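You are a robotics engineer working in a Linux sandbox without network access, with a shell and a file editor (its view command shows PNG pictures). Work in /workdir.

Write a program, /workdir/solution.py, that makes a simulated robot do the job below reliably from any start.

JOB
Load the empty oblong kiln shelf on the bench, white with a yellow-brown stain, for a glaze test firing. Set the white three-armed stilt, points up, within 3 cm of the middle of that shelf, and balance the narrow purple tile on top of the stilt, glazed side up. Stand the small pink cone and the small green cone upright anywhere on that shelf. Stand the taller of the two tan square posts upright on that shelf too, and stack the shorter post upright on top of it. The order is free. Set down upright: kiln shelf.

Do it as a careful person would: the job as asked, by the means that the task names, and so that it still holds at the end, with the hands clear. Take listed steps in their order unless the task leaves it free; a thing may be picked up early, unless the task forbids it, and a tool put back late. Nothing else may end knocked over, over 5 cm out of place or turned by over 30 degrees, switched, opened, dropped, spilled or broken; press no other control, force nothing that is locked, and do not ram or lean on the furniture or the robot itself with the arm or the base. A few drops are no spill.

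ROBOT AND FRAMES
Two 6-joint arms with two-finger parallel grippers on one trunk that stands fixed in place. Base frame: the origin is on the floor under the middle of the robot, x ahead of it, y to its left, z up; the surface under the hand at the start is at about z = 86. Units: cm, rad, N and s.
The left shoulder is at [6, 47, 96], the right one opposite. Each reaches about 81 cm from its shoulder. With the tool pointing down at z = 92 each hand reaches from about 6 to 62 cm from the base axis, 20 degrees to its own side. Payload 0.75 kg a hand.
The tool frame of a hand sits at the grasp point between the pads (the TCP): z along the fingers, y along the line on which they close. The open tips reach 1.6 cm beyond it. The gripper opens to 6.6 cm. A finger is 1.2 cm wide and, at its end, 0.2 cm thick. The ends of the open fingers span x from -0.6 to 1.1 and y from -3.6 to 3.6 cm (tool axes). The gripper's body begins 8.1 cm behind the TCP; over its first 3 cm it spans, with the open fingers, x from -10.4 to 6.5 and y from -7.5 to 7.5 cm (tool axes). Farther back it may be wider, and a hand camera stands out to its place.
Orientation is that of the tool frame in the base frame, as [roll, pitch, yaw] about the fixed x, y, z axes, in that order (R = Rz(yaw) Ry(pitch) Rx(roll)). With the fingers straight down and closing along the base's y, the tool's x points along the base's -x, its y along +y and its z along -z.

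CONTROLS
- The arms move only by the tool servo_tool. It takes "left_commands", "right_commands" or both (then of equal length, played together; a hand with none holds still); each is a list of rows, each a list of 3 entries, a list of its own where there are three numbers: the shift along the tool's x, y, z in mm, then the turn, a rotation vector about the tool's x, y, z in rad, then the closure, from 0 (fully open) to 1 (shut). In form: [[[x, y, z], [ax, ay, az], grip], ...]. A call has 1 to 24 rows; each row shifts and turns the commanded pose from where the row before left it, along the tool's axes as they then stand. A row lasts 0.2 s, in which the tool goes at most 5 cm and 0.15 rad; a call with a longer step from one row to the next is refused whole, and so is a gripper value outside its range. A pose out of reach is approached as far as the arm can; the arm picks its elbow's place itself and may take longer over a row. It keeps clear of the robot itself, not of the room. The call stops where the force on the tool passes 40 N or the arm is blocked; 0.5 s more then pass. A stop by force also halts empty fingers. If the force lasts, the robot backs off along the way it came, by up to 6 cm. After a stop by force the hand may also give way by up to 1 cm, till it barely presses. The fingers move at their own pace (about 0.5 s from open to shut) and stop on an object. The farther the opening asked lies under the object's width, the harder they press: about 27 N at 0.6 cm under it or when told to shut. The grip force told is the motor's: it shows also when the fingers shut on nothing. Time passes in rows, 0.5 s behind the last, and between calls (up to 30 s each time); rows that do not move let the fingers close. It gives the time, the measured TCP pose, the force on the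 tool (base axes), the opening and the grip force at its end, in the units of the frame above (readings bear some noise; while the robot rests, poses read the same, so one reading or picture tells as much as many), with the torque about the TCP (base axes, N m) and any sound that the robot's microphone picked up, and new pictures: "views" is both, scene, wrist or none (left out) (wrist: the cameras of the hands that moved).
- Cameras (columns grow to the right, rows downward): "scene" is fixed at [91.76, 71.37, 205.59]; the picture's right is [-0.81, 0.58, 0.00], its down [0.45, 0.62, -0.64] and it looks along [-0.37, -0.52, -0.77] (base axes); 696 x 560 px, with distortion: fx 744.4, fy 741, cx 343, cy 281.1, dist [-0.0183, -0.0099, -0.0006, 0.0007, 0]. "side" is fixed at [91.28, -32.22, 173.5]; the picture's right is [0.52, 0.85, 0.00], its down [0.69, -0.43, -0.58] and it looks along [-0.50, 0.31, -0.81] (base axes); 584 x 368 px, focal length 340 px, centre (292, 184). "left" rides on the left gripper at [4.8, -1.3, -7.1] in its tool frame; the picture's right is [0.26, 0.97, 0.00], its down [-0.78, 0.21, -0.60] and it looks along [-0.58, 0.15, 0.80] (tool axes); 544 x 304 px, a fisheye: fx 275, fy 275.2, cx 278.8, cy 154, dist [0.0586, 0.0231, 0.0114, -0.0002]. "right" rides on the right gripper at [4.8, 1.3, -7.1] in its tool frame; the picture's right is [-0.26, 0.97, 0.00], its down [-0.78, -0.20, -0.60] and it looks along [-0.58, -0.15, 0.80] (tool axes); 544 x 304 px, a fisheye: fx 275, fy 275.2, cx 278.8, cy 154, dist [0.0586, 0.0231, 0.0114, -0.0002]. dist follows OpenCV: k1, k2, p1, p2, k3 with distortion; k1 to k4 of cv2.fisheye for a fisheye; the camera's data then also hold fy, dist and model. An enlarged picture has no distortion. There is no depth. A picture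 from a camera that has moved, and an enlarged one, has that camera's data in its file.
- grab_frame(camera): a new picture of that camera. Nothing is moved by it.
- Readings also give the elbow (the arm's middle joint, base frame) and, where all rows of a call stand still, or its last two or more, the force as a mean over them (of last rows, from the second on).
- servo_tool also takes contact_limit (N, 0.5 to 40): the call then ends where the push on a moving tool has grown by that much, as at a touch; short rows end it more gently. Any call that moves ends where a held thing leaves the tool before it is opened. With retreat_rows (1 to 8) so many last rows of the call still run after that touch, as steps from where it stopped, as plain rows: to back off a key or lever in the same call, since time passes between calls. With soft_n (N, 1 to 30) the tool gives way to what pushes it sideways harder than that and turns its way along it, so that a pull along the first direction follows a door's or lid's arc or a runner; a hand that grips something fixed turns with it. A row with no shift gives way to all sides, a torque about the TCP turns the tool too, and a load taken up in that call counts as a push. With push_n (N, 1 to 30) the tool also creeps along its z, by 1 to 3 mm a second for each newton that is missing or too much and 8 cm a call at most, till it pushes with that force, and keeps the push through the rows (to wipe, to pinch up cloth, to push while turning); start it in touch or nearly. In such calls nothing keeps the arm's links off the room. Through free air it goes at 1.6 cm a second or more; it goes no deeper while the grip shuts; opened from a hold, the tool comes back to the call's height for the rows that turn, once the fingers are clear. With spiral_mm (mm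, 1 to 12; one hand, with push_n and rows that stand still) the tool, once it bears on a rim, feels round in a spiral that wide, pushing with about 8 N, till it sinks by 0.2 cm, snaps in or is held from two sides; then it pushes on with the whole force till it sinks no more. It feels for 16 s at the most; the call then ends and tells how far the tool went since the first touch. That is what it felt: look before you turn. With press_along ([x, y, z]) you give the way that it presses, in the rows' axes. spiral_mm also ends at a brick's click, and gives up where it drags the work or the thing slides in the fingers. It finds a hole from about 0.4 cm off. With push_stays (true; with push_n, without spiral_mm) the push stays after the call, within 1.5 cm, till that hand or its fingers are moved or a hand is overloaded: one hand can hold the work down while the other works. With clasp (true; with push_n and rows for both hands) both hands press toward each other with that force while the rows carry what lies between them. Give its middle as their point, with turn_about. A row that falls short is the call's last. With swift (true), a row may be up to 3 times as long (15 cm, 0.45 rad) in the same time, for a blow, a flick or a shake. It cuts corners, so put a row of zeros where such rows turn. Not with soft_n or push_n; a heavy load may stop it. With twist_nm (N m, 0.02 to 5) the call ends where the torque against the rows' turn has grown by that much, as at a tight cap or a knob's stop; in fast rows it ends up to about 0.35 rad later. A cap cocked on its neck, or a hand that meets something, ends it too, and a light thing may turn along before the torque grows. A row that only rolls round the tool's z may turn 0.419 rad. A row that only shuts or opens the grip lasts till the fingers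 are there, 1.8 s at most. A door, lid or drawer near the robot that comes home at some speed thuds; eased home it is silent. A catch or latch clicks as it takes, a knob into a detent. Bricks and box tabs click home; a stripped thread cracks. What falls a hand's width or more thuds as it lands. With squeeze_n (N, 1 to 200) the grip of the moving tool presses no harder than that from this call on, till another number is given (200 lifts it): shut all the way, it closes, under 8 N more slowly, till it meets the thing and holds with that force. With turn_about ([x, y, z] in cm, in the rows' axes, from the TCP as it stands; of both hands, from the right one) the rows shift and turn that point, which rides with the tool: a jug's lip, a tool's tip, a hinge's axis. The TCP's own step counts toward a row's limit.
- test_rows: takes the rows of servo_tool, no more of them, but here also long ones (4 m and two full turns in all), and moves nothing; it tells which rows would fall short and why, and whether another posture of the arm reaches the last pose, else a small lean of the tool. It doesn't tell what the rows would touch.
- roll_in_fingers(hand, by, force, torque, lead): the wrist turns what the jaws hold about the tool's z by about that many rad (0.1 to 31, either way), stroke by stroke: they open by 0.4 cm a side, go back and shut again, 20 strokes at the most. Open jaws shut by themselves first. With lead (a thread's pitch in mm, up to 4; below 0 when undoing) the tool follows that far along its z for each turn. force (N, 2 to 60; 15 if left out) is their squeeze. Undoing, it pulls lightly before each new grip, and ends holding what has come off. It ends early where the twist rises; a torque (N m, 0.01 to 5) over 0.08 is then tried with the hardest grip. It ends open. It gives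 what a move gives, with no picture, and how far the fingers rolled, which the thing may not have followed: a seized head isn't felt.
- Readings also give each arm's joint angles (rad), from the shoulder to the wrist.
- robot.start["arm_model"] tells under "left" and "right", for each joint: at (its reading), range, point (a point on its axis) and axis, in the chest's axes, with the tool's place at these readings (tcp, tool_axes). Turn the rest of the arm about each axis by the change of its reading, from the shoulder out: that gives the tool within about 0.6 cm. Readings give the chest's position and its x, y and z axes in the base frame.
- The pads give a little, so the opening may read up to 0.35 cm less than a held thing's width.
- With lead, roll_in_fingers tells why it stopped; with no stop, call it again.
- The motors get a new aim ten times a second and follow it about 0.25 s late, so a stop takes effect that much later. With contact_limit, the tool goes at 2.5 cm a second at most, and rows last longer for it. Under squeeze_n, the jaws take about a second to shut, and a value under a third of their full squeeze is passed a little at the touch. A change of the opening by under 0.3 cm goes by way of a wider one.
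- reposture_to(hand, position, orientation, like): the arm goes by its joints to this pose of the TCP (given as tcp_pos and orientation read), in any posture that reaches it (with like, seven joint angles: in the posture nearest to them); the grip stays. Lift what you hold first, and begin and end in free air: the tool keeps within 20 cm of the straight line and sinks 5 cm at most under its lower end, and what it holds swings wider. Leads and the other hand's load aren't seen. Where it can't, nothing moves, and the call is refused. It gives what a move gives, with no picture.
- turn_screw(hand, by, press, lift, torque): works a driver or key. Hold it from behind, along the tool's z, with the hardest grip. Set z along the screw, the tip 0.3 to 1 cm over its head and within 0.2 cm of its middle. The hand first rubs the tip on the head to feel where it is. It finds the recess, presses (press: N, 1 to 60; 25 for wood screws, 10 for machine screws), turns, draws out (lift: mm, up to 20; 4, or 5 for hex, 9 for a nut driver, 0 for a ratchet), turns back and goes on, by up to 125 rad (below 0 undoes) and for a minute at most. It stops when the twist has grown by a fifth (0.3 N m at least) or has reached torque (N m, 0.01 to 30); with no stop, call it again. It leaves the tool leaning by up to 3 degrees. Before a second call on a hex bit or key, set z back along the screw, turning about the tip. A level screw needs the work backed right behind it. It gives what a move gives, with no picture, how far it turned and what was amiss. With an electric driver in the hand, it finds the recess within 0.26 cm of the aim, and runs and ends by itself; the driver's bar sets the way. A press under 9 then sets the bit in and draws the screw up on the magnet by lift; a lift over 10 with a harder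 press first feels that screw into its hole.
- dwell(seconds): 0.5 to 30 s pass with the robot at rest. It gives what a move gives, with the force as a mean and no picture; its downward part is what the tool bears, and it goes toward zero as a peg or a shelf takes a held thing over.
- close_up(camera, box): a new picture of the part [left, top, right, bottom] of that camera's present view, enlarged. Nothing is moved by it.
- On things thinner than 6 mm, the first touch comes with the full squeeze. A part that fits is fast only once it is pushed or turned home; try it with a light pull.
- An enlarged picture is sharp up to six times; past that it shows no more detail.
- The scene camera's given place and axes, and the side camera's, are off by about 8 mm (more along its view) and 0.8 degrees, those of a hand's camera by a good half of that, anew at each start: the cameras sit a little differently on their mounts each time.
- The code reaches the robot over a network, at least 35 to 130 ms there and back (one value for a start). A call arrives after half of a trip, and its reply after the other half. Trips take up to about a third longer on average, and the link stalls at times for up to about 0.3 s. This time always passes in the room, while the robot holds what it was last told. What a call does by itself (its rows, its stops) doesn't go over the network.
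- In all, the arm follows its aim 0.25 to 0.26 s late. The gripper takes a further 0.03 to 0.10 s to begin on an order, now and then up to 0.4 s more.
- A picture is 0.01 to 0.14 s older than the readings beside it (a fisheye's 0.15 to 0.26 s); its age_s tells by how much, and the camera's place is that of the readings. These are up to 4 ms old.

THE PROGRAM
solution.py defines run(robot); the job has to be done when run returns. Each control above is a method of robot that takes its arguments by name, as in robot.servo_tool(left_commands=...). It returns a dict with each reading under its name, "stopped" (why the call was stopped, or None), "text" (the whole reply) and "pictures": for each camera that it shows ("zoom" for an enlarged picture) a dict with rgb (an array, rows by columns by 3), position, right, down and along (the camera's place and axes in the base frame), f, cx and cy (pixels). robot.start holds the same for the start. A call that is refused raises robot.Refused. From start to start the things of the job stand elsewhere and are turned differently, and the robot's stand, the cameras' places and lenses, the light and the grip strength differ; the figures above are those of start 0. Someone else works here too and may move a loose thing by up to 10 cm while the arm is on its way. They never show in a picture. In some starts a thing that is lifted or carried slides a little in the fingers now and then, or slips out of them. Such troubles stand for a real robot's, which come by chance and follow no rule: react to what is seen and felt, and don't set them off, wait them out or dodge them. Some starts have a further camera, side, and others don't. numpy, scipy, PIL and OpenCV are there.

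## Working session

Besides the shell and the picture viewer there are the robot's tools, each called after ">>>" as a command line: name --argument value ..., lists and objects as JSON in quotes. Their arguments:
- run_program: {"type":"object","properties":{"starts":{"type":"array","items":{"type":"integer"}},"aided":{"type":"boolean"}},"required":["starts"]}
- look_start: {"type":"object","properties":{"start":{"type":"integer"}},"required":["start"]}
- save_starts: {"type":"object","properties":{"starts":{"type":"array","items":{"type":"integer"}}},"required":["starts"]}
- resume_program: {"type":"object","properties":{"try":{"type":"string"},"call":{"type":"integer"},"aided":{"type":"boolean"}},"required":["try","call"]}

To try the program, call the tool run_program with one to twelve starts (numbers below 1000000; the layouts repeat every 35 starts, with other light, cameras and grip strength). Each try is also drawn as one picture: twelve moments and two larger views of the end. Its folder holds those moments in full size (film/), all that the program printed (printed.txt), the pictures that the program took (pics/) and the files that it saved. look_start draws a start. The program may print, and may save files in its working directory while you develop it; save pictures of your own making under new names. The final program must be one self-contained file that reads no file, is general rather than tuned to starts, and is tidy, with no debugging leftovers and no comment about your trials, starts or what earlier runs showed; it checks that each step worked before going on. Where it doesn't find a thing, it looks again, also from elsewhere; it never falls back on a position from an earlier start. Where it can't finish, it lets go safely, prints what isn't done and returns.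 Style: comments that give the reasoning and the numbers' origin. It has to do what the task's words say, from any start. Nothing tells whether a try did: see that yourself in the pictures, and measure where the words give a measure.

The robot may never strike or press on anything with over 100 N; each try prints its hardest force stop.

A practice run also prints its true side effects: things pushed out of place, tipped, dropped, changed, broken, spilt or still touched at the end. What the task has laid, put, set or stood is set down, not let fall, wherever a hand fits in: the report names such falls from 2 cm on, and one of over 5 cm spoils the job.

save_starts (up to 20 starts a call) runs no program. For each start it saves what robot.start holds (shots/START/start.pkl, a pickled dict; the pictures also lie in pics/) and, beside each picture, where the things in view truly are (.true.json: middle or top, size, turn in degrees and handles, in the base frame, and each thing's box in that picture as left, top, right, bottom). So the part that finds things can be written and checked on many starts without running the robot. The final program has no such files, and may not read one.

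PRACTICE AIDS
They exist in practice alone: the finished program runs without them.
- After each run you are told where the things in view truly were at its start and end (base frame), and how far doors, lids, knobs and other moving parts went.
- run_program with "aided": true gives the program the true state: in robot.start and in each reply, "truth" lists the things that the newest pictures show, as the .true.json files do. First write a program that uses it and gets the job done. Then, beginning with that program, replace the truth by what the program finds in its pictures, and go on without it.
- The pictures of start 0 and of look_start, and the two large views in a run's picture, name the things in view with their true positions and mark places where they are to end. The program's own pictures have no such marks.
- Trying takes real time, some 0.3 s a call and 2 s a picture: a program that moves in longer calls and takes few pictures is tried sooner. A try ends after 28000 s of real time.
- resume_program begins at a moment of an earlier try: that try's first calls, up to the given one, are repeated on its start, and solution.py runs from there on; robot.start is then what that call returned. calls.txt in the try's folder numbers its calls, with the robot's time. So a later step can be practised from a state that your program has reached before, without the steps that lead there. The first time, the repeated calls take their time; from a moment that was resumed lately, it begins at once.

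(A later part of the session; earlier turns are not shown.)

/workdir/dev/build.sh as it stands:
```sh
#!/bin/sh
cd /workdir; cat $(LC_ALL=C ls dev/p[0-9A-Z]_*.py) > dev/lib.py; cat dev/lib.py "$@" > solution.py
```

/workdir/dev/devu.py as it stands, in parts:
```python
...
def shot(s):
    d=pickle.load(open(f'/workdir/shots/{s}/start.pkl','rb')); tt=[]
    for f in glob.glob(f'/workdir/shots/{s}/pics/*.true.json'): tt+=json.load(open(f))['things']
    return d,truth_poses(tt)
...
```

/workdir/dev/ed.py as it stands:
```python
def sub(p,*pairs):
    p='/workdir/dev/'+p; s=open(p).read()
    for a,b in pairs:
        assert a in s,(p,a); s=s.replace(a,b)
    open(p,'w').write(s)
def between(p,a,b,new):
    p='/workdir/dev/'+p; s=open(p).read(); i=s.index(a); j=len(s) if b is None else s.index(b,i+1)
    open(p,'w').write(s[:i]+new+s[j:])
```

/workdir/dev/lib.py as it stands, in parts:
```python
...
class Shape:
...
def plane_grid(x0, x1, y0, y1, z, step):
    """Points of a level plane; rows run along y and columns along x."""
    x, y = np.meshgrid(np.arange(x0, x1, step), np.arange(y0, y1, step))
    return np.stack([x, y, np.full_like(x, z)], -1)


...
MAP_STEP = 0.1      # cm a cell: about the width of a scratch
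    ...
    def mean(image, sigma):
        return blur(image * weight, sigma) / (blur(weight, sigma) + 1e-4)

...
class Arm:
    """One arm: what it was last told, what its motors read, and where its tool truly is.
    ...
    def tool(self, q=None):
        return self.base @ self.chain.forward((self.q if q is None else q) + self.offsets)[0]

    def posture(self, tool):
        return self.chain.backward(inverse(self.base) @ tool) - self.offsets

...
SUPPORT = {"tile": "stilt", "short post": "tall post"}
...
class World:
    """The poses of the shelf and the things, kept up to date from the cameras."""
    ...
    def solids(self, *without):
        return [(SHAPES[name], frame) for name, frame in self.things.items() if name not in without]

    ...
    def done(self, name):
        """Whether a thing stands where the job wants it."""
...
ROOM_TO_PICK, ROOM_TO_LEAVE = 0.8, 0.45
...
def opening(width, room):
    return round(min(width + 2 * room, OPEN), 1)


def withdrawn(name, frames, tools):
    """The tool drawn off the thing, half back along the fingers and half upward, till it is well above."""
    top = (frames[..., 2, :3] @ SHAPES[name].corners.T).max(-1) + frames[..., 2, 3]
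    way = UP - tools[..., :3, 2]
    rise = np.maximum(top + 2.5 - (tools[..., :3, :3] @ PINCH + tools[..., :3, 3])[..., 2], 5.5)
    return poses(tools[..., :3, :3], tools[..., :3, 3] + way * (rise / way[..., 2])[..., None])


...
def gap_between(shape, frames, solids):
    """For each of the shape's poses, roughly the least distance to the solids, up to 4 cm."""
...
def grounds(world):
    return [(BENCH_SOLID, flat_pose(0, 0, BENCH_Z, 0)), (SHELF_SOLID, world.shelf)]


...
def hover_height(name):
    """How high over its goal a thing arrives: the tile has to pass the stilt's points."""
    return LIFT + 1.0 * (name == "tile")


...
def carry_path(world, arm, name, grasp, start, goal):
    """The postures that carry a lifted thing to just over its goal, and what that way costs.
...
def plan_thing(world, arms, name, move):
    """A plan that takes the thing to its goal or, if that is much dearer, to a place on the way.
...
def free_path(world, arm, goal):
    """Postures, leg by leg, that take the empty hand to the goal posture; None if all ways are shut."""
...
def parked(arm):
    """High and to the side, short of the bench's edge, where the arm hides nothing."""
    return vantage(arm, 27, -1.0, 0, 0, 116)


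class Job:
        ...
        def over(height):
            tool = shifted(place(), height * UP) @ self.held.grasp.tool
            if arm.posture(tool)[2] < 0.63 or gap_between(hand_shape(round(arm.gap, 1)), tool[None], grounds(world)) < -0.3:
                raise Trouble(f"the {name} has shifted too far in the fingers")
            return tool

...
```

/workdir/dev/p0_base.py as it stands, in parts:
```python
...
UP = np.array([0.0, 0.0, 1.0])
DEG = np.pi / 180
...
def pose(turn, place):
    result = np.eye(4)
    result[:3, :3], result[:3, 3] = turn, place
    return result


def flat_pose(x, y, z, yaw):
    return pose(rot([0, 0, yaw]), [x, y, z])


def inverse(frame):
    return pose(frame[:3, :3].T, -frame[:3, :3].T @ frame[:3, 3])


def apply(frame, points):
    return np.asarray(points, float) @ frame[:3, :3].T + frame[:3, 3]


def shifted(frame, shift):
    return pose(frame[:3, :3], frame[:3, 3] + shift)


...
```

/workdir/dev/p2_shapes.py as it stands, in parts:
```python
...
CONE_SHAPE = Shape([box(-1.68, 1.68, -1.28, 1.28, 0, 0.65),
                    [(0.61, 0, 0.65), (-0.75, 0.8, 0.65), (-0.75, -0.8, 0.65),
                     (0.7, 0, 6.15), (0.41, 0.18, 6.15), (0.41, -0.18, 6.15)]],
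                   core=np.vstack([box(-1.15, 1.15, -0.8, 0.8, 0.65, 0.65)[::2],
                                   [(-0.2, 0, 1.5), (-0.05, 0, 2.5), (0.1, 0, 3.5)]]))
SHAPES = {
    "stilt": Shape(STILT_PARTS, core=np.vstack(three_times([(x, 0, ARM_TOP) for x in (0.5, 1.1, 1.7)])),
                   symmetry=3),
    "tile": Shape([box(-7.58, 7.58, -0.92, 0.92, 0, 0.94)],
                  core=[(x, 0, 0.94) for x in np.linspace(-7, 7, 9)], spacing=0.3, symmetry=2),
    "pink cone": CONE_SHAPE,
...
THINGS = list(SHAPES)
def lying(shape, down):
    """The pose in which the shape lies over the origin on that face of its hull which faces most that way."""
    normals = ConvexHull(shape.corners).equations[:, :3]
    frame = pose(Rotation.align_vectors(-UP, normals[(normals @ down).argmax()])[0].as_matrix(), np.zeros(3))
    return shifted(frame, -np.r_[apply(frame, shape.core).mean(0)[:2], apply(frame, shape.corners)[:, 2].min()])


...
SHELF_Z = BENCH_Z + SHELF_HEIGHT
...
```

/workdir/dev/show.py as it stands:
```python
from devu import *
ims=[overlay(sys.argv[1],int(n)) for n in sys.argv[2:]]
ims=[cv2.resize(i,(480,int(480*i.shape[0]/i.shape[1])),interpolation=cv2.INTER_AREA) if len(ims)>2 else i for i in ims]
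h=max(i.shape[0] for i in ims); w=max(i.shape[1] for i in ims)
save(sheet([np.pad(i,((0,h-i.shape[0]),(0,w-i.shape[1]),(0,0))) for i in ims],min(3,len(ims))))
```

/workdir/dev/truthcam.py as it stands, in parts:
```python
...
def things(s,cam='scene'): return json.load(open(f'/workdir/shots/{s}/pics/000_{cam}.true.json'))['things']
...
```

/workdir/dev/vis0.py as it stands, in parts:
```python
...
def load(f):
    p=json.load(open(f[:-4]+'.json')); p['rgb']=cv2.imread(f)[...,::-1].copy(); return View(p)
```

```bash
cd /workdir/dev && python - <<'E'
from ed import *
between('p2_shapes.py','def lying(','# The shelf is 50','''def lying(shape, down):
    """The pose in which the shape lies over the origin with that direction of its own pointing down."""
    frame = pose(Rotation.align_vectors(-UP, down)[0].as_matrix(), np.zeros(3))
    return shifted(frame, -np.r_[apply(frame, shape.core).mean(0)[:2], apply(frame, shape.corners)[:, 2].min()])


# How a thing can lie once it has fallen over. A cone then rests on its tip and an edge of its plate.
UPRIGHT = np.eye(4)
FALLEN_CONE = [lying(CONE_SHAPE, down) for down in ((1, 0, 0.18), (-1, 0, 0.38), (0, 1, 0.2), (0, -1, 0.2))]
FALLEN = {"stilt": [], "tile": [], "pink cone": FALLEN_CONE, "green cone": FALLEN_CONE,
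          **{name: [lying(SHAPES[name], (1, 0, 0))] for name in ("tall post", "short post")}}

''')
E
sh build.sh dev/dbg.py; cat > an22.py <<'E'
from devu import *
cv2.setNumThreads(1)
class R: pass
def setup(s):
    d,T=shot(s); r=R(); r.start=d; w=World(r); w.shelf=T.pop('shelf'); w.things=dict(T)
    m=R(); m.points=plane_grid(24,100,-80,80,86,MAP_STEP); m.known=np.ones(m.points.shape[:2],bool); w.wood_map=m
    arms=[Arm(r,h) for h in ('left','right')]
    for a in arms: a.q=parked(a)
    return w,arms
def lean(p,f): 
    t=f@p.grasp.tool; return int(round(np.arcsin(-t[2,0])/DEG))
if __name__=='__main__':
  mode=sys.argv[1]
  for s in map(int,sys.argv[2:]):
    w,arms=setup(s); out=[]; t=time.time(); n=0; tot=0; rng=np.random.default_rng(s+ord(mode[-1]))
    for name in THINGS:
        if len(mode)>1: w.things[name]=w.things[name]@flat_pose(0,0,0,rng.uniform(-1,1)*(0.15 if name=='tile' else 3))
    while not all(map(w.done,THINGS)) and n<14:
        n+=1
        for name in THINGS:
            if w.done(name) or name in SUPPORT and not w.done(SUPPORT[name]): continue
            if mode[0]=='F' and FALLEN[name] and name not in w.__dict__.setdefault('fell',[]):
                w.fell.append(name)
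                for k in range(50):
                    f=w.things[name]; f=flat_pose(*(f[:2,3]+[2,0]+rng.normal(0,3,2)),86,rng.uniform(0,7))@FALLEN[name][rng.integers(len(FALLEN[name]))]
                    if gap_between(SHAPES[name],f[None],w.solids(name)+grounds(w)[1:])[0]>1: w.things[name]=f; break
            p=plan_thing(w,arms,name,functools.partial(plan_move,w,arms,name))
            if np.isfinite(p.cost): break
            out.append(name[:4]+':X')
        else: out.append('STUCK'); break
        f=w.things[name]; p.arm.gap=opening(p.grasp.width,ROOM_TO_PICK)
        if free_path(w,p.arm,p.arm.posture(withdrawn(name,f,f@p.grasp.tool))) is None: out.append('NOWAY')
        q,c=carry_path(w,p.arm,name,p.grasp,shifted(f,hover_height(name)*UP),p.goal); h=(p.arm.tool(q)@inverse(p.grasp.tool))[:,2,3].max()-max(SHELF_Z,p.goal[2,3])
        w.things[name]=p.goal; fin=p.goal[2,3]>87; tot+=p.cost
        p.arm.q=p.arm.posture(withdrawn(name,p.goal,p.goal@p.grasp.tool)); pk=parked(p.arm)
        if free_path(w,p.arm,np.r_[p.arm.q[0],pk[1:]]) is None: out.append('NOWAYOUT')
        p.arm.q=pk
        out.append(f"{name[:2]}{'' if fin else '>'} {p.arm.name[0]} {p.cost:.0f} L{lean(p,p.goal)}"+(f" e{q[-1,2]:.2f}" if q[-1,2]<0.85 else '')+(f" h{h:.0f}" if h>2.6 else ''))
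    print(s,'|'.join(out),'T%.0f %ds'%(tot,time.time()-t),flush=True)
E
export OMP_NUM_THREADS=1; (timeout 550 python an22.py B1 $(seq 0 2 34) > o1.txt 2>&1 &); timeout 550 python an22.py B1 $(seq 1 2 34) > o2.txt 2>&1; sleep 10; cat o1.txt o2.txt
```

```text
0 st l 3 L35|ti l 4 L28 h3|pi r 4 L35|gr l 5 L46|ta l 2 L20|sh l 2 L20 T21 9s
2 st r 3 L35|ti r 6 L-25 h3|pi r 1 L10|gr r 4 L35|ta r 5 L41|sh r 5 L41 e0.82 T24 5s
4 st l 2 L28 h4|ti l 4 L20 h3|pi r 1 L20|gr r 3 L35|ta l 0 L0|sh l 2 L10 T12 13s
6 st l 6 L46 e0.84|ti l 7 L46 h3|pi r 3 L35|gr r 5 L50|ta l 3 L35|sh l 5 L41 T28 13s
8 st l 2 L20|ti l 4 L20 h3|pi r 2 L28|gr r 5 L41|ta l 0 L0|sh l 2 L10 T15 6s
10 st l 3 L35|ti l 5 L28 h3|pi r 2 L35|gr r 6 L46|ta l 1 L10|sh l 2 L20 T18 6s
12 st r 3 L28|ti r 4 L20 h3|pi r 1 L0|gr r 2 L20|ta l 1 L28|sh l 3 L35 T15 8s
14 st l 3 L35|ti r 4 L35 h3|pi r 1 L0|gr r 2 L28|ta l 1 L10|sh l 2 L10 T14 6s
16 st r 5 L50|ti r 6 L41 h3|pi r 2 L35|gr r 4 L41|ta l 7 L46 e0.82 h3|sh l 8 L50 e0.72 T32 7s
18 st l 2 L28|ti l 4 L20 h3|pi r 1 L20|gr r 3 L41|ta l 1 L10|sh l 2 L20 T13 8s
20 st r 3 L35|ti r 5 L28 h3|pi r 2 L20|gr r 3 L28|ta r 5 L41|sh r 7 L50 T24 4s
22 st l 4 L41|ti l 5 L35 h3|pi r 2 L28|gr r 5 L41|ta l 2 L10|sh l 2 L20 T20 5s
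24 st l 2 L28|ti l 7 L35 h3|pi l 1 L10|gr r 2 L20|ta l 3 L20|sh l 3 L28 T18 9s
26 st r 3 L28|ti r 5 L28 h3|pi r 1 L10|gr r 4 L41|ta l 1 L20|sh l 2 L20 T15 7s
28 st r 2 L28|ti r 4 L20 h3|pi r 1 L10|gr r 2 L28|ta r 4 L41|sh r 4 L46 T18 4s
30 st l 2 L20|ti l 4 L20 h3|pi r 2 L20|gr r 5 L28|ta l 0 L0|sh l 2 L10 T14 12s
32 st l 3 L35|ti l 5 L28 h3|pi l 2 L35|gr r 4 L41|ta l 2 L20|sh l 3 L28 T19 8s
34 st l 2 L20|ti l 4 L20 h3|pi r 1 L10|gr r 2 L20|ta l 1 L0|sh l 2 L10 T11 10s
1 st l 1 L10|ti l 4 L10 h3|pi r 1 L10|gr r 3 L35|ta l 0 L10|sh l 2 L10 T12 11s
3 st l 5 L35 h4|ti l 5 L28 h3|pi r 1 L20|gr r 5 L28|ta l 1 L0|sh l 2 L10 T18 8s
5 st l 4 L46|ti l 4 L28 h3|pi r 2 L20|gr r 4 L41|ta l 2 L20|sh l 3 L28 T18 8s
7 st r 3 L35|ti r 4 L28 h3|pi r 2 L20|gr r 3 L35|ta l 4 L41|sh l 4 L50 T20 7s
9 st r 6 L46|ti r 8 L46 h3|pi r 1 L10|gr r 3 L35|ta r 5 L35|sh r 5 L46 T28 6s
11 st r 5 L46|ti r 7 L41 h3|pi r 3 L35|gr r 6 L46|ta l 5 L46|sh l 5 L50 T31 6s
13 st l 1 L20|ti l 4 L20 h3|pi l 2 L10|gr r 5 L41 e0.84|ta l 3 L20|sh l 3 L28 T17 11s
15 st l 6 L50 e0.83|ti l 7 L46 h3|pi r 3 L35|gr r 6 L41|ta l 1 L20|sh l 3 L28 T26 8s
17 st l 4 L41|ti l 5 L35 h3|pi l 2 L28|gr r 5 L41|ta l 2 L20|sh l 3 L28 T20 8s
19 st l 1 L10|ti l 4 L10 h3|pi l 2 L0|gr l 2 L35|ta l 3 L20 h3|sh l 2 L20 T13 8s
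21 st l 2 L28|ti l 4 L20 h3|pi l 1 L28|gr r 6 L50|ta l 2 L20|sh l 3 L20 T18 8s
23 st r 2 L35|ti r 5 L28 h3|pi r 1 L10|gr r 3 L35|ta l 2 L35|sh l 4 L41 T18 7s
25 st r 2 L28|ti r 4 L20 h3|pi r 1 L0|gr r 2 L20|ta> l 3 L0|ta r 4 L20|sh r 6 L46 T21 8s
27 st r 3 L28|ti r 5 L28 h3|pi r 1 L0|gr r 1 L10|ta l 4 L41|sh l 5 L50 T18 11s
29 st l 8 L50 e0.80|ti> l 5 L20|ti l 7 L46 h3|pi r 3 L35|gr r 7 L46|ta l 1 L28|sh l 3 L28 T34 14s
31 st l 4 L35|ti l 5 L35 h3|pi r 1 L28|gr r 3 L41|ta l 2 L28|sh l 4 L35 T19 11s
33 st l 5 L28 h4|ti r 6 L41 h3|pi r 1 L20|gr r 4 L35|ta l 1 L10|sh l 2 L20 T19 9s
```

```bash
cd /workdir/dev && export OMP_NUM_THREADS=1; (timeout 500 python an22.py F1 0 1 2 3 4 5 6 7 > o1.txt 2>&1 &)
```

```text
(no output)
```

>>> run_program --starts '[142,216,290,401,364]'

```text
start 142: the program ran to its end; ended at 469 s after 249 calls; force stops 0; side effects: none; picture: runs/011_start142/film.png
truly, at the start (base frame, cm): kiln stilt middle [28.7, -5.3, 87.2], turned 61.0 degrees; half kiln shelf top [67.6, -21.7, 88.2], turned 88.0 degrees; liner tile middle [39.4, -28.8, 86.5], turned -140.0 degrees; firing cone middle [28.0, -21.2, 87.1], turned -97.0 degrees; guard cone middle [32.7, -39.1, 87.1], turned 85.0 degrees; kiln post middle [33.8, 8.9, 91.1], turned -164.0 degrees; short kiln post middle [27.3, 9.6, 88.5], turned -85.0 degrees; guard cone tip middle [32.7, -39.0, 89.5], turned to 0.0 degrees (shut 0.0, open 95.0); firing cone tip middle [27.9, -21.3, 89.5], turned to 0.0 degrees (shut 0.0, open 95.0); kitchen scale tare button middle [54.4, 49.5, 87.9], slid to -0.0 (shut 0.0, open 0.2); square tile middle [57.0, 37.0, 86.5], turned -96.0 degrees; kitchen scale middle [63.0, 55.0, 86.9], turned -90.0 degrees; sponge middle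 [71.0, 35.0, 87.6]; half kiln shelf middle [67.6, -21.7, 87.1], turned 88.0 degrees
truly, at the end (base frame, cm): kiln stilt middle [67.9, -22.1, 89.4], turned -30.0 degrees; half kiln shelf top [67.6, -21.7, 88.2], turned 88.0 degrees; liner tile middle [67.5, -21.1, 89.9], turned 0.0 degrees; firing cone middle [28.5, -20.7, 87.1], turned -96.0 degrees; guard cone middle [32.7, -39.1, 87.1], turned 85.0 degrees; kiln post middle [33.8, 8.9, 91.1], turned -164.0 degrees; short kiln post middle [27.3, 9.6, 88.5], turned -85.0 degrees; guard cone tip middle [32.7, -39.0, 89.5], turned to 0.0 degrees (shut 0.0, open 95.0)
truly, parts that move: guard cone tip turns from 0 (shut) to 95 (open) degrees: 0 at the start, 0 to 0 on the way, 0 at the end; firing cone tip turns from 0 (shut) to 95 (open) degrees: 0 at the start, 0 to 0 on the way, 0 at the end; kitchen scale tare button slides from 0 (shut) to 2 (open) mm: -0 at the start, -0 to -0 on the way, -0 at the end; second kiln isolator lever turns from -40 (shut) to 40 (open) degrees: 40 at the start, 40 to 40 on the way, 40 at the end
Looking again, as there is no way for the pink cone.
Looking again, as there is no way for the pink cone.
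Looking again, as there is no way for the pink cone.
Looking again, as there is no way for the pink cone.
Looking again, as there is no way for the pink cone.
Looking again, as there is no way for the pink cone.
Looking again, as there is no way for the pink cone.
Looking again, as there is no way for the pink cone.
Looking again, as there is no way for the pink cone.
Looking again, as there is no way for the pink cone.
Looking again, as there is no way for the pink cone.
Looking again, as there is no way for the pink cone.
Looking again, as there is no way for the pink cone.
Looking again, as there is no way for the pink cone.
Looking again, as there is no way for the pink cone.
Looking again, as there is no way for the pink cone.
Looking again, as there is no way for the pink cone.
Looking again, as there is no way for the pink cone.
Looking again, as there is no way for the pink cone.
Looking again, as there is no way for the pink cone.
Looking again, as there is no way for the pink cone.
Looking again, as there is no way for the pink cone.
Looking again, as there is no way for the pink cone.
Looking again, as there is no way for the pink cone.
Looking again, as there is no way for the pink cone.
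Looking again, as there is no way for the pink cone.
Looking again, as there is no way for the pink cone.
Looking again, as there is no way for the pink cone.
Looking again, as there is no way for the pink cone.
Looking again, as there is no way for the pink cone.
Looking again, as there is no way for the pink cone.
Looking again, as there is no way for the pink cone.
Looking again, as there is no way for the pink cone.
Looking again, as there is no way for the pink cone.
Looking again, as there is no way for the pink cone.
Looking again, as there is no way for the pink cone.
Looking again, as there is no way for the pink cone.
Looking again, as there is no way for the pink cone.
Looking again, as there is no way for the pink cone.
Looking again, as there is no way for the pink cone.
Looking again, as there is no way for the pink cone.
Not done: pink cone, green cone, tall post, short post.
sim 469 real 693 cpu 167 calls 249 pics 73

start 216: the program ran to its end; ended at 566 s after 261 calls; force stops 0; side effects: post tipped; picture: runs/011_start216/film.png
truly, at the start (base frame, cm): kiln stilt middle [34.8, 16.5, 87.2], turned -118.0 degrees; half kiln shelf top [70.8, 11.4, 88.2], turned -108.0 degrees; liner tile middle [32.5, 3.7, 86.5], turned -27.0 degrees; firing cone middle [26.3, -6.1, 87.1], turned 173.0 degrees; guard cone middle [42.3, -24.7, 87.1], turned -150.0 degrees; kiln post middle [38.4, 24.6, 91.1], turned -82.0 degrees; short kiln post middle [31.9, 37.6, 88.5], turned 137.0 degrees; firing cone tip middle [26.2, -6.1, 89.5], turned to 0.0 degrees (shut 0.0, open 95.0); guard cone tip middle [42.3, -24.8, 89.5], turned to 0.0 degrees (shut 0.0, open 95.0)
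truly, at the end (base frame, cm): kiln stilt middle [69.6, 11.7, 89.4], turned 165.0 degrees; half kiln shelf top [70.8, 11.4, 88.2], turned -108.0 degrees; liner tile middle [70.6, 11.8, 89.9], turned -45.0 degrees; firing cone middle [56.0, -5.6, 89.3], turned 47.0 degrees; guard cone middle [64.5, -8.2, 89.3], turned 134.0 degrees; kiln post middle [75.4, 27.6, 90.3], turned 157.0 degrees; short kiln post middle [48.9, 26.7, 88.5], turned 150.0 degrees
truly, parts that move: firing cone tip turns from 0 (shut) to 95 (open) degrees: 0 at the start, 0 to 0 on the way, 0 at the end; guard cone tip turns from 0 (shut) to 95 (open) degrees: 0 at the start, 0 to 0 on the way, 0 at the end; kitchen scale tare button slides from 0 (shut) to 2 (open) mm: -0 at the start, -0 to -0 on the way, -0 at the end
Looking again, as the short post is not where it was.
Looking again, as the tall post is not where it was.
Not done: tall post, short post.
sim 566 real 657 cpu 117 calls 261 pics 60

start 290: the program ran to its end; ended at 503 s after 239 calls; force stops 0; side effects: none; picture: runs/011_start290/film.png
truly, at the start (base frame, cm): kiln stilt middle [29.4, 20.1, 87.2], turned 80.0 degrees; half kiln shelf top [63.2, 14.9, 88.2], turned 85.0 degrees; liner tile middle [34.4, 0.3, 86.5], turned -134.0 degrees; firing cone middle [24.4, -6.6, 87.1], turned 113.0 degrees; guard cone middle [30.6, -25.1, 87.1], turned 146.0 degrees; kiln post middle [41.7, 23.6, 91.1], turned -12.0 degrees; short kiln post middle [31.5, 40.9, 88.5], turned 15.0 degrees; firing cone tip middle [24.3, -6.5, 89.5], turned to 0.0 degrees (shut 0.0, open 95.0); guard cone tip middle [30.5, -25.1, 89.5], turned to 0.0 degrees (shut 0.0, open 95.0); half kiln shelf middle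 [63.2, 14.9, 87.1], turned 85.0 degrees
truly, at the end (base frame, cm): kiln stilt middle [63.4, 15.2, 89.4], turned 45.0 degrees; half kiln shelf top [63.2, 14.9, 88.2], turned 85.0 degrees; liner tile middle [63.4, 15.4, 89.9], turned -47.0 degrees; firing cone middle [57.7, 33.0, 89.3], turned 166.0 degrees; guard cone middle [53.1, -5.0, 89.3], turned -136.0 degrees; kiln post middle [66.7, 33.9, 93.3], turned -15.0 degrees; short kiln post middle [66.8, 33.8, 100.9], turned -11.0 degrees
truly, parts that move: firing cone tip turns from 0 (shut) to 95 (open) degrees: 0 at the start, 0 to 0 on the way, 0 at the end; guard cone tip turns from 0 (shut) to 95 (open) degrees: 0 at the start, 0 to 0 on the way, 0 at the end
Looking again, as there is no way for the pink cone.
Looking again, as there is no way for the pink cone.
The shelf is loaded.
sim 502 real 614 cpu 114 calls 239 pics 57

start 401: the program ran to its end; ended at 494 s after 244 calls; force stops 0; side effects: none; picture: runs/011_start401/film.png
truly, at the start (base frame, cm): kiln stilt middle [38.9, -12.2, 87.2], turned -60.0 degrees; half kiln shelf top [71.5, -17.1, 88.2], turned -57.0 degrees; liner tile middle [35.7, -20.9, 86.5], turned -13.0 degrees; firing cone middle [41.6, -29.2, 87.1], turned 74.0 degrees; guard cone middle [37.2, -42.3, 87.1], turned 44.0 degrees; kiln post middle [42.5, -0.3, 91.1], turned -4.0 degrees; short kiln post middle [35.2, 22.3, 88.5], turned 67.0 degrees; firing cone tip middle [41.6, -29.1, 89.5], turned to 0.0 degrees (shut 0.0, open 95.0); guard cone tip middle [37.3, -42.2, 89.5], turned to 0.0 degrees (shut 0.0, open 95.0)
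truly, at the end (base frame, cm): kiln stilt middle [71.2, -17.8, 89.4], turned -15.0 degrees; half kiln shelf top [71.5, -17.1, 88.2], turned -57.0 degrees; liner tile middle [70.5, -17.1, 89.9], turned 16.0 degrees; firing cone middle [57.2, -7.6, 89.3], turned -135.0 degrees; guard cone middle [74.2, -34.0, 89.3], turned 16.0 degrees; kiln post middle [58.6, -0.4, 93.3], turned 44.0 degrees; short kiln post middle [58.6, -0.4, 100.9], turned -49.0 degrees
truly, parts that move: firing cone tip turns from 0 (shut) to 95 (open) degrees: 0 at the start, 0 to 0 on the way, 0 at the end; guard cone tip turns from 0 (shut) to 95 (open) degrees: 0 at the start, 0 to 0 on the way, 0 at the end
The shelf is loaded.
sim 493 real 592 cpu 103 calls 244 pics 61

start 364: the program ran to its end; ended at 456 s after 247 calls; force stops 0; side effects: none; picture: runs/011_start364/film.png
truly, at the start (base frame, cm): kiln stilt middle [32.0, 21.0, 87.2], turned 36.0 degrees; half kiln shelf top [55.2, 1.6, 88.2], turned -91.0 degrees; liner tile middle [36.6, 2.8, 86.5], turned 98.0 degrees; firing cone middle [29.6, -7.0, 87.1], turned -85.0 degrees; guard cone middle [34.2, -26.8, 87.1], turned -28.0 degrees; kiln post middle [26.5, 32.8, 91.1], turned -84.0 degrees; short kiln post middle [35.6, 34.5, 88.5], turned -148.0 degrees; firing cone tip middle [29.6, -7.1, 89.5], turned to 0.0 degrees (shut 0.0, open 95.0); guard cone tip middle [34.3, -26.9, 89.5], turned to 0.0 degrees (shut 0.0, open 95.0); half kiln shelf middle [55.2, 1.6, 87.1], turned -91.0 degrees
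truly, at the end (base frame, cm): kiln stilt middle [54.0, 1.8, 89.4], turned -120.0 degrees; half kiln shelf top [55.2, 1.6, 88.2], turned -91.0 degrees; liner tile middle [53.9, 1.9, 89.9], turned 150.0 degrees; firing cone middle [29.8, -6.4, 87.1], turned -83.0 degrees; guard cone middle [34.2, -26.8, 87.1], turned -28.0 degrees; kiln post middle [26.5, 32.8, 91.1], turned -84.0 degrees; short kiln post middle [35.6, 34.5, 88.5], turned -148.0 degrees
truly, parts that move: firing cone tip turns from 0 (shut) to 95 (open) degrees: 0 at the start, 0 to 0 on the way, 0 at the end; guard cone tip turns from 0 (shut) to 95 (open) degrees: 0 at the start, 0 to 0 on the way, 0 at the end; kitchen scale tare button slides from 0 (shut) to 2 (open) mm: -0 at the start, -0 to -0 on the way, -0 at the end
Looking again, as there is no way for the pink cone.
Looking again, as there is no way for the pink cone.
Looking again, as there is no way for the pink cone.
Looking again, as there is no way for the pink cone.
Looking again, as there is no way for the pink cone.
Looking again, as there is no way for the pink cone.
Looking again, as there is no way for the pink cone.
Looking again, as there is no way for the pink cone.
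Looking again, as there is no way for the pink cone.
Looking again, as there is no way for the pink cone.
Looking again, as there is no way for the pink cone.
Looking again, as there is no way for the pink cone.
Looking again, as there is no way for the pink cone.
Looking again, as there is no way for the pink cone.
Looking again, as there is no way for the pink cone.
Looking again, as there is no way for the pink cone.
Looking again, as there is no way for the pink cone.
Looking again, as there is no way for the pink cone.
Looking again, as there is no way for the pink cone.
Looking again, as there is no way for the pink cone.
Looking again, as there is no way for the pink cone.
Looking again, as there is no way for the pink cone.
Looking again, as there is no way for the pink cone.
Looking again, as there is no way for the pink cone.
Looking again, as there is no way for the pink cone.
Looking again, as there is no way for the pink cone.
Looking again, as there is no way for the pink cone.
Looking again, as there is no way for the pink cone.
Looking again, as there is no way for the pink cone.
Looking again, as there is no way for the pink cone.
Looking again, as there is no way for the pink cone.
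Looking again, as there is no way for the pink cone.
Looking again, as there is no way for the pink cone.
Looking again, as there is no way for the pink cone.
Looking again, as there is no way for the pink cone.
Looking again, as there is no way for the pink cone.
Looking again, as there is no way for the pink cone.
Looking again, as there is no way for the pink cone.
Looking again, as there is no way for the pink cone.
Looking again, as there is no way for the pink cone.
Looking again, as there is no way for the pink cone.
Not done: pink cone, green cone, tall post, short post.
sim 456 real 656 cpu 156 calls 247 pics 74
```

```bash
cd /workdir && cat dev/o1.txt; for s in 142 364 290; do grep -B12 -m1 "TROUBLE" runs/011_start$s/log.txt | cut -c1-170; echo; done; grep -h sync runs/011*/log.txt | head -4
```

```text
0 st l 3 L35|ti l 4 L28 h3|pink:X|gr r 5 L50 h3|pink:X|tall:X|STUCK T12 6s
1 st l 1 L10|ti l 4 L10 h3|pink:X|gree:X|ta l 3 L-35 h3|pink:X|gree:X|sh l 5 L46|pink:X|gree:X|STUCK T14 10s
2 st r 3 L35|ti r 6 L-25 h3|pi r 4 L50 h3|gree:X|ta> l 4 L-35|gree:X|ta r 2 L20|gree:X|sh> l 3 L41|gree:X|sh r 3 L20|gree:X|STUCK T25 9s
3 st l 5 L35 h4|ti l 5 L28 h3|pink:X|gree:X|tall:X|STUCK T9 3s
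4 st l 2 L28 h4|ti l 4 L20 h3|pink:X|gree:X|tall:X|STUCK T6 3s
5 st l 4 L46|ti l 4 L28 h3|pink:X|gree:X|ta l 4 L41 h3|pink:X|gree:X|sh l 4 L41 h4|pink:X|gree:X|STUCK T17 7s
6 st l 6 L46 e0.84|ti l 7 L46 h3|pink:X|gree:X|ta l 3 L41 h3|pink:X|gree:X|sh l 4 L50|pink:X|gree:X|STUCK T21 7s
7 st r 3 L35|ti r 4 L28 h3|pink:X|gree:X|ta r 4 L41 h3|pink:X|gree:X|sh l 7 L50 h4|pink:X|gree:X|STUCK T18 5s
 227.1   look right v021 c112 was off [ 0.05 -0.06 -0.07] [ 0.05 -0.09  0.06] deg sd 0.02 
 227.1    check pink cone True q1.00 s1.00 [-0.    0.05  0.  ] [0.   0.   0.53] 
 227.1   move right [ 28.62 -23.68  94.65] first None miss [-0.09  0.18  0.33] 0.5 deg calls 0 lead [-0.  0.  0.  0.  0. -0.]
 231.7   move right [ 28.68 -23.11  88.08] first [-0.03  0.14  0.09] miss [-0.03  0.14  0.09] 0.2 deg calls 1 lead [-0.  0.  0.  0.  0. -0.]
 232.5   look right v022 c115 was off [-0.02 -0.02  0.05] [-0.05  0.    0.04] deg sd 0.02 
 232.5    check pink cone True q0.99 s0.89 [ 0. -0. -0.] [0.   0.   0.16] 
 237.6   move right [ 28.7  -22.96  86.28] first [0.07 0.12 0.08] miss [ 0.   -0.03  0.03] 0.3 deg calls 2 lead [ 2.  0. -1. -1. -0.  3.]
 239.0   gap 0 -> 2.45 c118
 240.8   move right [ 28.7  -22.93  87.76] first [0.13 0.01 0.22] miss [0.13 0.01 0.22] 0.4 deg calls 1 lead [ 1.  0. -1. -0. -0.  1.]
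 241.6   look right v023 c121 was off [-0.   -0.01 -0.05] [ 0.03  0.04 -0.02] deg sd 0.02 
 241.6    in hand q0.89 s0.45 u1.00 [ 0.05  0.02 -0.48] [  5.15 -24.14  -0.49] gap 2.45 (28.60 -22.98 87.72 y-95 t25.0)
 241.6  replan pink cone inf 1s
 241.6 TROUBLE there is no way for the pink cone c121

 228.9   look right v022 c110 was off [ 0.03 -0.01  0.  ] [-0.15 -0.16 -0.1 ] deg sd 0.02 
 228.9    check pink cone True q0.96 s1.00 [0.06 0.04 0.  ] [0.   0.   0.08] 
 231.7   move right [30.13 -7.73 94.65] first None miss [0.09 0.06 0.09] 0.4 deg calls 1 lead [0. 0. 0. 0. 0. 0.]
 234.7   move right [30.07 -7.16 88.08] first [0.05 0.07 0.12] miss [0.05 0.07 0.12] 0.4 deg calls 1 lead [0. 0. 0. 0. 0. 0.]
 235.5   look right v023 c114 was off [-0.01 -0.02  0.03] [-0.02 -0.05 -0.01] deg sd 0.02 
 235.5    check pink cone True q1.00 s1.00 [-0.    0.01 -0.  ] [ 0.    0.   -0.01] 
 239.2   move right [30.05 -6.99 86.28] first [0.02 0.   0.11] miss [0.02 0.   0.11] 0.3 deg calls 1 lead [0. 0. 0. 0. 0. 0.]
 240.6   gap 0 -> 2.45 c116
 242.4   move right [30.04 -7.   87.67] first [0.1  0.02 0.24] miss [0.1  0.02 0.24] 0.1 deg calls 1 lead [0. 0. 0. 0. 0. 0.]
 243.2   look right v024 c119 was off [ 0.    0.02 -0.01] [0.01 0.02 0.03] deg sd 0.01 
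 243.2    in hand q0.99 s0.83 u0.98 [ 0.02  0.03 -0.08] [-0.83 -0.17 -0.13] gap 2.45 (29.94 -7.02 87.40 y-84)
 243.2  replan pink cone inf 1s
 243.2 TROUBLE there is no way for the pink cone c119

 231.0   look left v021 c111 was off [-0.03 -0.09  0.05] [ 0.08 -0.07 -0.01] deg sd 0.02 
 231.0    check pink cone True q0.94 s1.00 [ 0.11 -0.01  0.  ] [-0.    0.    0.66] 
 231.0   move left [23.78 -5.95 94.65] first None miss [ 0.31 -0.    0.17] 0.6 deg calls 0 lead [-0.  1. -0.  0.  1. -0.]
 236.1   move left [23.99 -6.48 88.08] first [ 0.13 -0.01  0.12] miss [ 0.13 -0.01  0.12] 0.5 deg calls 1 lead [-0.  0. -0.  0.  0. -0.]
 236.9   look left v022 c114 was off [0.01 0.02 0.03] [ 0.    0.02 -0.07] deg sd 0.03 
 236.9    check pink cone True q1.00 s1.00 [ 0.02 -0.01  0.  ] [-0.   0.  -0.2] 
 240.7   move left [24.07 -6.63 86.28] first [ 0.13 -0.03  0.01] miss [ 0.13 -0.03  0.01] 0.3 deg calls 1 lead [-0.  0. -0.  0.  0. -0.]
 242.1   gap 0 -> 2.51 c116
 245.2   move left [23.94 -6.61 87.77] first [ 0.15 -0.14  0.54] miss [ 0.05 -0.01 -0.01] 0.2 deg calls 2 lead [-1. -5. -5.  1.  2. -0.]
 246.0   look left v023 c120 was off [-0.02 -0.02 -0.03] [ 0.02 -0.13  0.1 ] deg sd 0.04 
 246.0    in hand q0.95 s0.73 u0.48 [-0.05 -0.13 -0.15] [ 0.44  0.23 -0.87] gap 2.51 (23.98 -6.61 87.62 y113)
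 246.0  replan pink cone inf 1s
 246.0 TROUBLE there is no way for the pink cone c120

   0.8   sync left c1 [  0. -13.  -5.  -0.   0.  -2.]
   6.5   sync right c4 [ -0. -12.  -5.   0.   1.  -0.]
 460.5   sync right c246 [ -1. -13.  -5.   2.   1.  -1.]
   0.8   sync left c1 [  0. -14.  -5.   0.   0.   0.]
```

```bash
cd /workdir && sed -n '/PLAN short/,$p' runs/011_start216/log.txt | cut -c1-175 | head -60
```

```text
 418.5 PLAN short post 4.6 11s left (30.07 38.95 86.00 y47) -> (66.33 31.73 98.35 y165) lean 46 at [0.   0.   3.12] c208
 431.3   gap 6.2 -> 6.14 c209
 442.9   look left v041 c214 was off [-0.26  0.23 -0.03] [-0.06 -0.23  0.06] deg sd 0.07 
 442.9    search short post (31.08 31.88 86.00 y49) 0.5s
 442.9    check short post True q0.00 s1.00 [ 1.01 -7.08 -0.  ] [-0.   -0.    1.72] 
 442.9 TROUBLE the short post is not where it was c214
 448.8   move left [ 33.41  42.92 101.4 ] first [ 0.17 -0.05  0.26] miss [ 0.17 -0.05  0.26] 0.7 deg calls 1 lead [ 0.  0. -0. -0.  0.  0.]
 459.6   scene v042 c219
 459.6 PLAN short post 4.5 7s left (31.08 31.88 86.00 y49) -> (66.33 31.73 98.35 y165) lean 46 at [0.   0.   3.12] c219
 459.6   gap 6.2 -> 6.14 c219
 477.7   look left v043 c223 was off [-0.03  0.04  0.08] [ 0.17 -0.11 -0.01] deg sd 0.03 
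 477.7    check short post True q1.00 s1.00 [-0.07 -0.02  0.  ] [-0.    0.   -0.04] 
 477.7   move left [32.55 33.61 94.62] first None miss [-0.03  0.03 -0.03] 0.7 deg calls 0 lead [ 0.  0. -0. -0.  0.  0.]
 482.0   move left [31.47 32.38 90.78] first [ 0.2  -0.09  0.02] miss [ 0.2  -0.09  0.02] 0.7 deg calls 1 lead [ 0.  0. -0. -0.  0.  0.]
 482.8   look left v044 c226 was off [-0.03  0.02 -0.01] [-0.03 -0.06  0.08] deg sd 0.03 
 482.8    check short post True q0.99 s1.00 [-0.01 -0.02  0.  ] [-0.    0.    0.03] 
 488.9   move left [31.01 31.84 89.12] first [ 0.27 -0.07  0.02] miss [0.06 0.04 0.01] 0.1 deg calls 3 lead [ 3. -1. -7. -2. -5. -0.]
 490.3   gap 0 -> 3.73 c230
 492.1   move left [30.94 31.8  90.61] first [ 0.12 -0.1   0.07] miss [ 0.12 -0.1   0.07] 0.1 deg calls 1 lead [ 1. -1. -3. -1. -2. -0.]
 493.1   look left v045 c233 was off [-0.02  0.02 -0.01] [ 0.06 -0.08 -0.02] deg sd 0.03 
 493.1    in hand q0.97 s0.70 u0.95 [ 0.03 -0.03 -0.18] [-0.6   2.5   0.26] gap 3.73 (31.29 31.92 87.51 y49 t2.6)
 493.1  replan short post 2.4 1s left False -> (66.33 31.73 98.35 y165) lean 48 at [-0.23 -0.01  3.01] c233
 509.9   follow left 11.0 miss [ 0.11 -0.03 -0.18] q [ 0.27  0.46  1.2  -0.02  0.62 -0.02]
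 510.7   look left v046 c238 was off [ 0.25 -0.26  0.  ] [-0.06  0.1   0.  ] deg sd 0.02 
 510.7    search tall post (69.05 30.75 90.31 y133 t90.0) 3.8s
 510.7    check tall post True q0.36 s0.39 [ 2.72 -0.97  2.11] [-41.67  90.99 -76.95] 
 510.7 TROUBLE the tall post is not where it was c238
 518.9   look left v047 c241 was off [ 0.01 -0.02  0.01] [-0.01 -0.03 -0.01] deg sd 0.02 
 518.9    check tall post True q0.86 s0.64 [-0.01  0.01 -0.  ] [ 0.    0.   -0.01] 
 518.9    in hand q0.81 s0.75 u0.33 [-0.07  0.05  0.66] [ 0.37  4.48 -1.19] gap 3.73 (66.84 31.27 99.72 y165 t4.5)
 518.9  replan short post 2.1 2s left False -> (46.78 28.00 86.00 y60) lean 53 at [0.34 0.03 3.34] c241
 535.9   follow left 11.0 miss [ 0.06 -0.06 -0.13] q [ 0.11  0.68  1.29  0.79  1.63 -2.16]
 536.7   look left v048 c246 was off [-0.24  0.22 -0.01] [ 0.07 -0.16  0.04] deg sd 0.02 
 536.7    in hand q0.98 s0.78 u0.70 [ 1.2  -0.03  0.74] [-0.4  -4.48  0.85] gap 3.73 (46.68 27.97 86.21 y60 t4.5)
 542.1   move left [46.83 28.08 92.23] first [ 0.11 -0.07  0.24] miss [ 0.07 -0.03  0.08] 0.2 deg calls 2 lead [ 2. -1. -8. -4.  1.  1.]
 544.5   move left [46.83 28.08 91.23] first None miss [ 0.11 -0.04  0.11] 0.1 deg calls 2 lead [ 0.  4. -9. -2.  1.  0.]
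 548.1   move left [46.83 28.08 90.67] first None miss [-0.05  0.   -0.17] 0.4 deg calls 3 lead [ 1.  8. -9. -6. -4.  1.]
 549.5   gap 6.2 -> 6.19 c254
 552.7   move left [48.1  30.25 95.89] first [-0.05 -0.19  0.25] miss [-0.05 -0.19  0.25] 0.6 deg calls 1 lead [ 1.  4. -5. -3. -2.  1.]
 553.5   look left v049 c257 was off [-0.03  0.01  0.02] [0.   0.01 0.01] deg sd 0.02 
 553.5    check short post True q0.98 s1.00 [ 0.23 -0.22  0.  ] [-0.   -0.   -0.01] 
 565.7   scene v050 c261
 565.7 PLAN tall post inf 1s
 565.7 END shelf (68.92 12.39 86.00 y71) stilt(68.31 12.56 88.20 y-76) tile(68.84 12.73 89.37 y134) pink cone(53.99 -4.46 88.20 y47) green cone(62.48 -7.25 88.20 y134) tall po
```

```bash
cd /workdir/dev && python show.py 011_start216 45 46 47 48 && sed -n '232,242p' ../runs/011_start216/calls.txt | cut -c1-200; ls ../runs/011_start216/film; python - <<'E'
from devu import *
for r in pickle.load(open('/workdir/runs/011_start216/joints.pkl','rb')):
    if 490<r['t']<540: print('%5.1f n%2d r%d'%(r['t'],r['n'],r['rest']),'z%.1f'%r['z'],'q',r['q'],'goal-q',((r['goal']-r['q'])*1000).round().astype(int))
E
```

```text
232 493.1 s servo_tool
233 493.2 s close_up
234 500.9 s servo_tool
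235 505.3 s servo_tool
236 509.9 s servo_tool
237 510.7 s servo_tool
238 510.8 s close_up
239 518.1 s servo_tool
240 518.9 s servo_tool
241 519.0 s close_up
242 528.0 s servo_tool
00_0s.png
01_21s.png
02_60s.png
03_93s.png
04_126s.png
05_157s.png
06_196s.png
07_245s.png
08_305s.png
09_419s.png
10_487s.png
11_566s.png
492.1 n 4 r2 z90.5 q [ 0.15  0.24  1.97  0.62  1.45 -2.41] goal-q [ 2  3 -7  1  4  3]
500.9 n18 r1 z90.5 q [-0.13  0.32  1.86  0.82  1.26 -2.13] goal-q [ 1  5 -7  2 -2  0]
505.3 n18 r1 z90.6 q [-0.03  0.38  1.77  1.04  0.71 -1.65] goal-q [ 2  5 -2  7 -2 -7]
509.9 n18 r2 z103.0 q [ 0.27  0.46  1.2  -0.02  0.62 -0.02] goal-q [ 1  6 -4 -6 -1  6]
528.0 n15 r1 z93.1 q [ 0.13  0.46  1.57  0.97  0.67 -1.44] goal-q [ 2  4 -2  7 -2 -9]
531.8 n15 r1 z90.9 q [ 0.06  0.56  1.49  0.96  1.16 -1.9 ] goal-q [ 1  6 -9 -2  6  3]
535.9 n15 r2 z91.0 q [ 0.11  0.68  1.29  0.79  1.63 -2.16] goal-q [ 1  7 -8 -1  4 -1]
```

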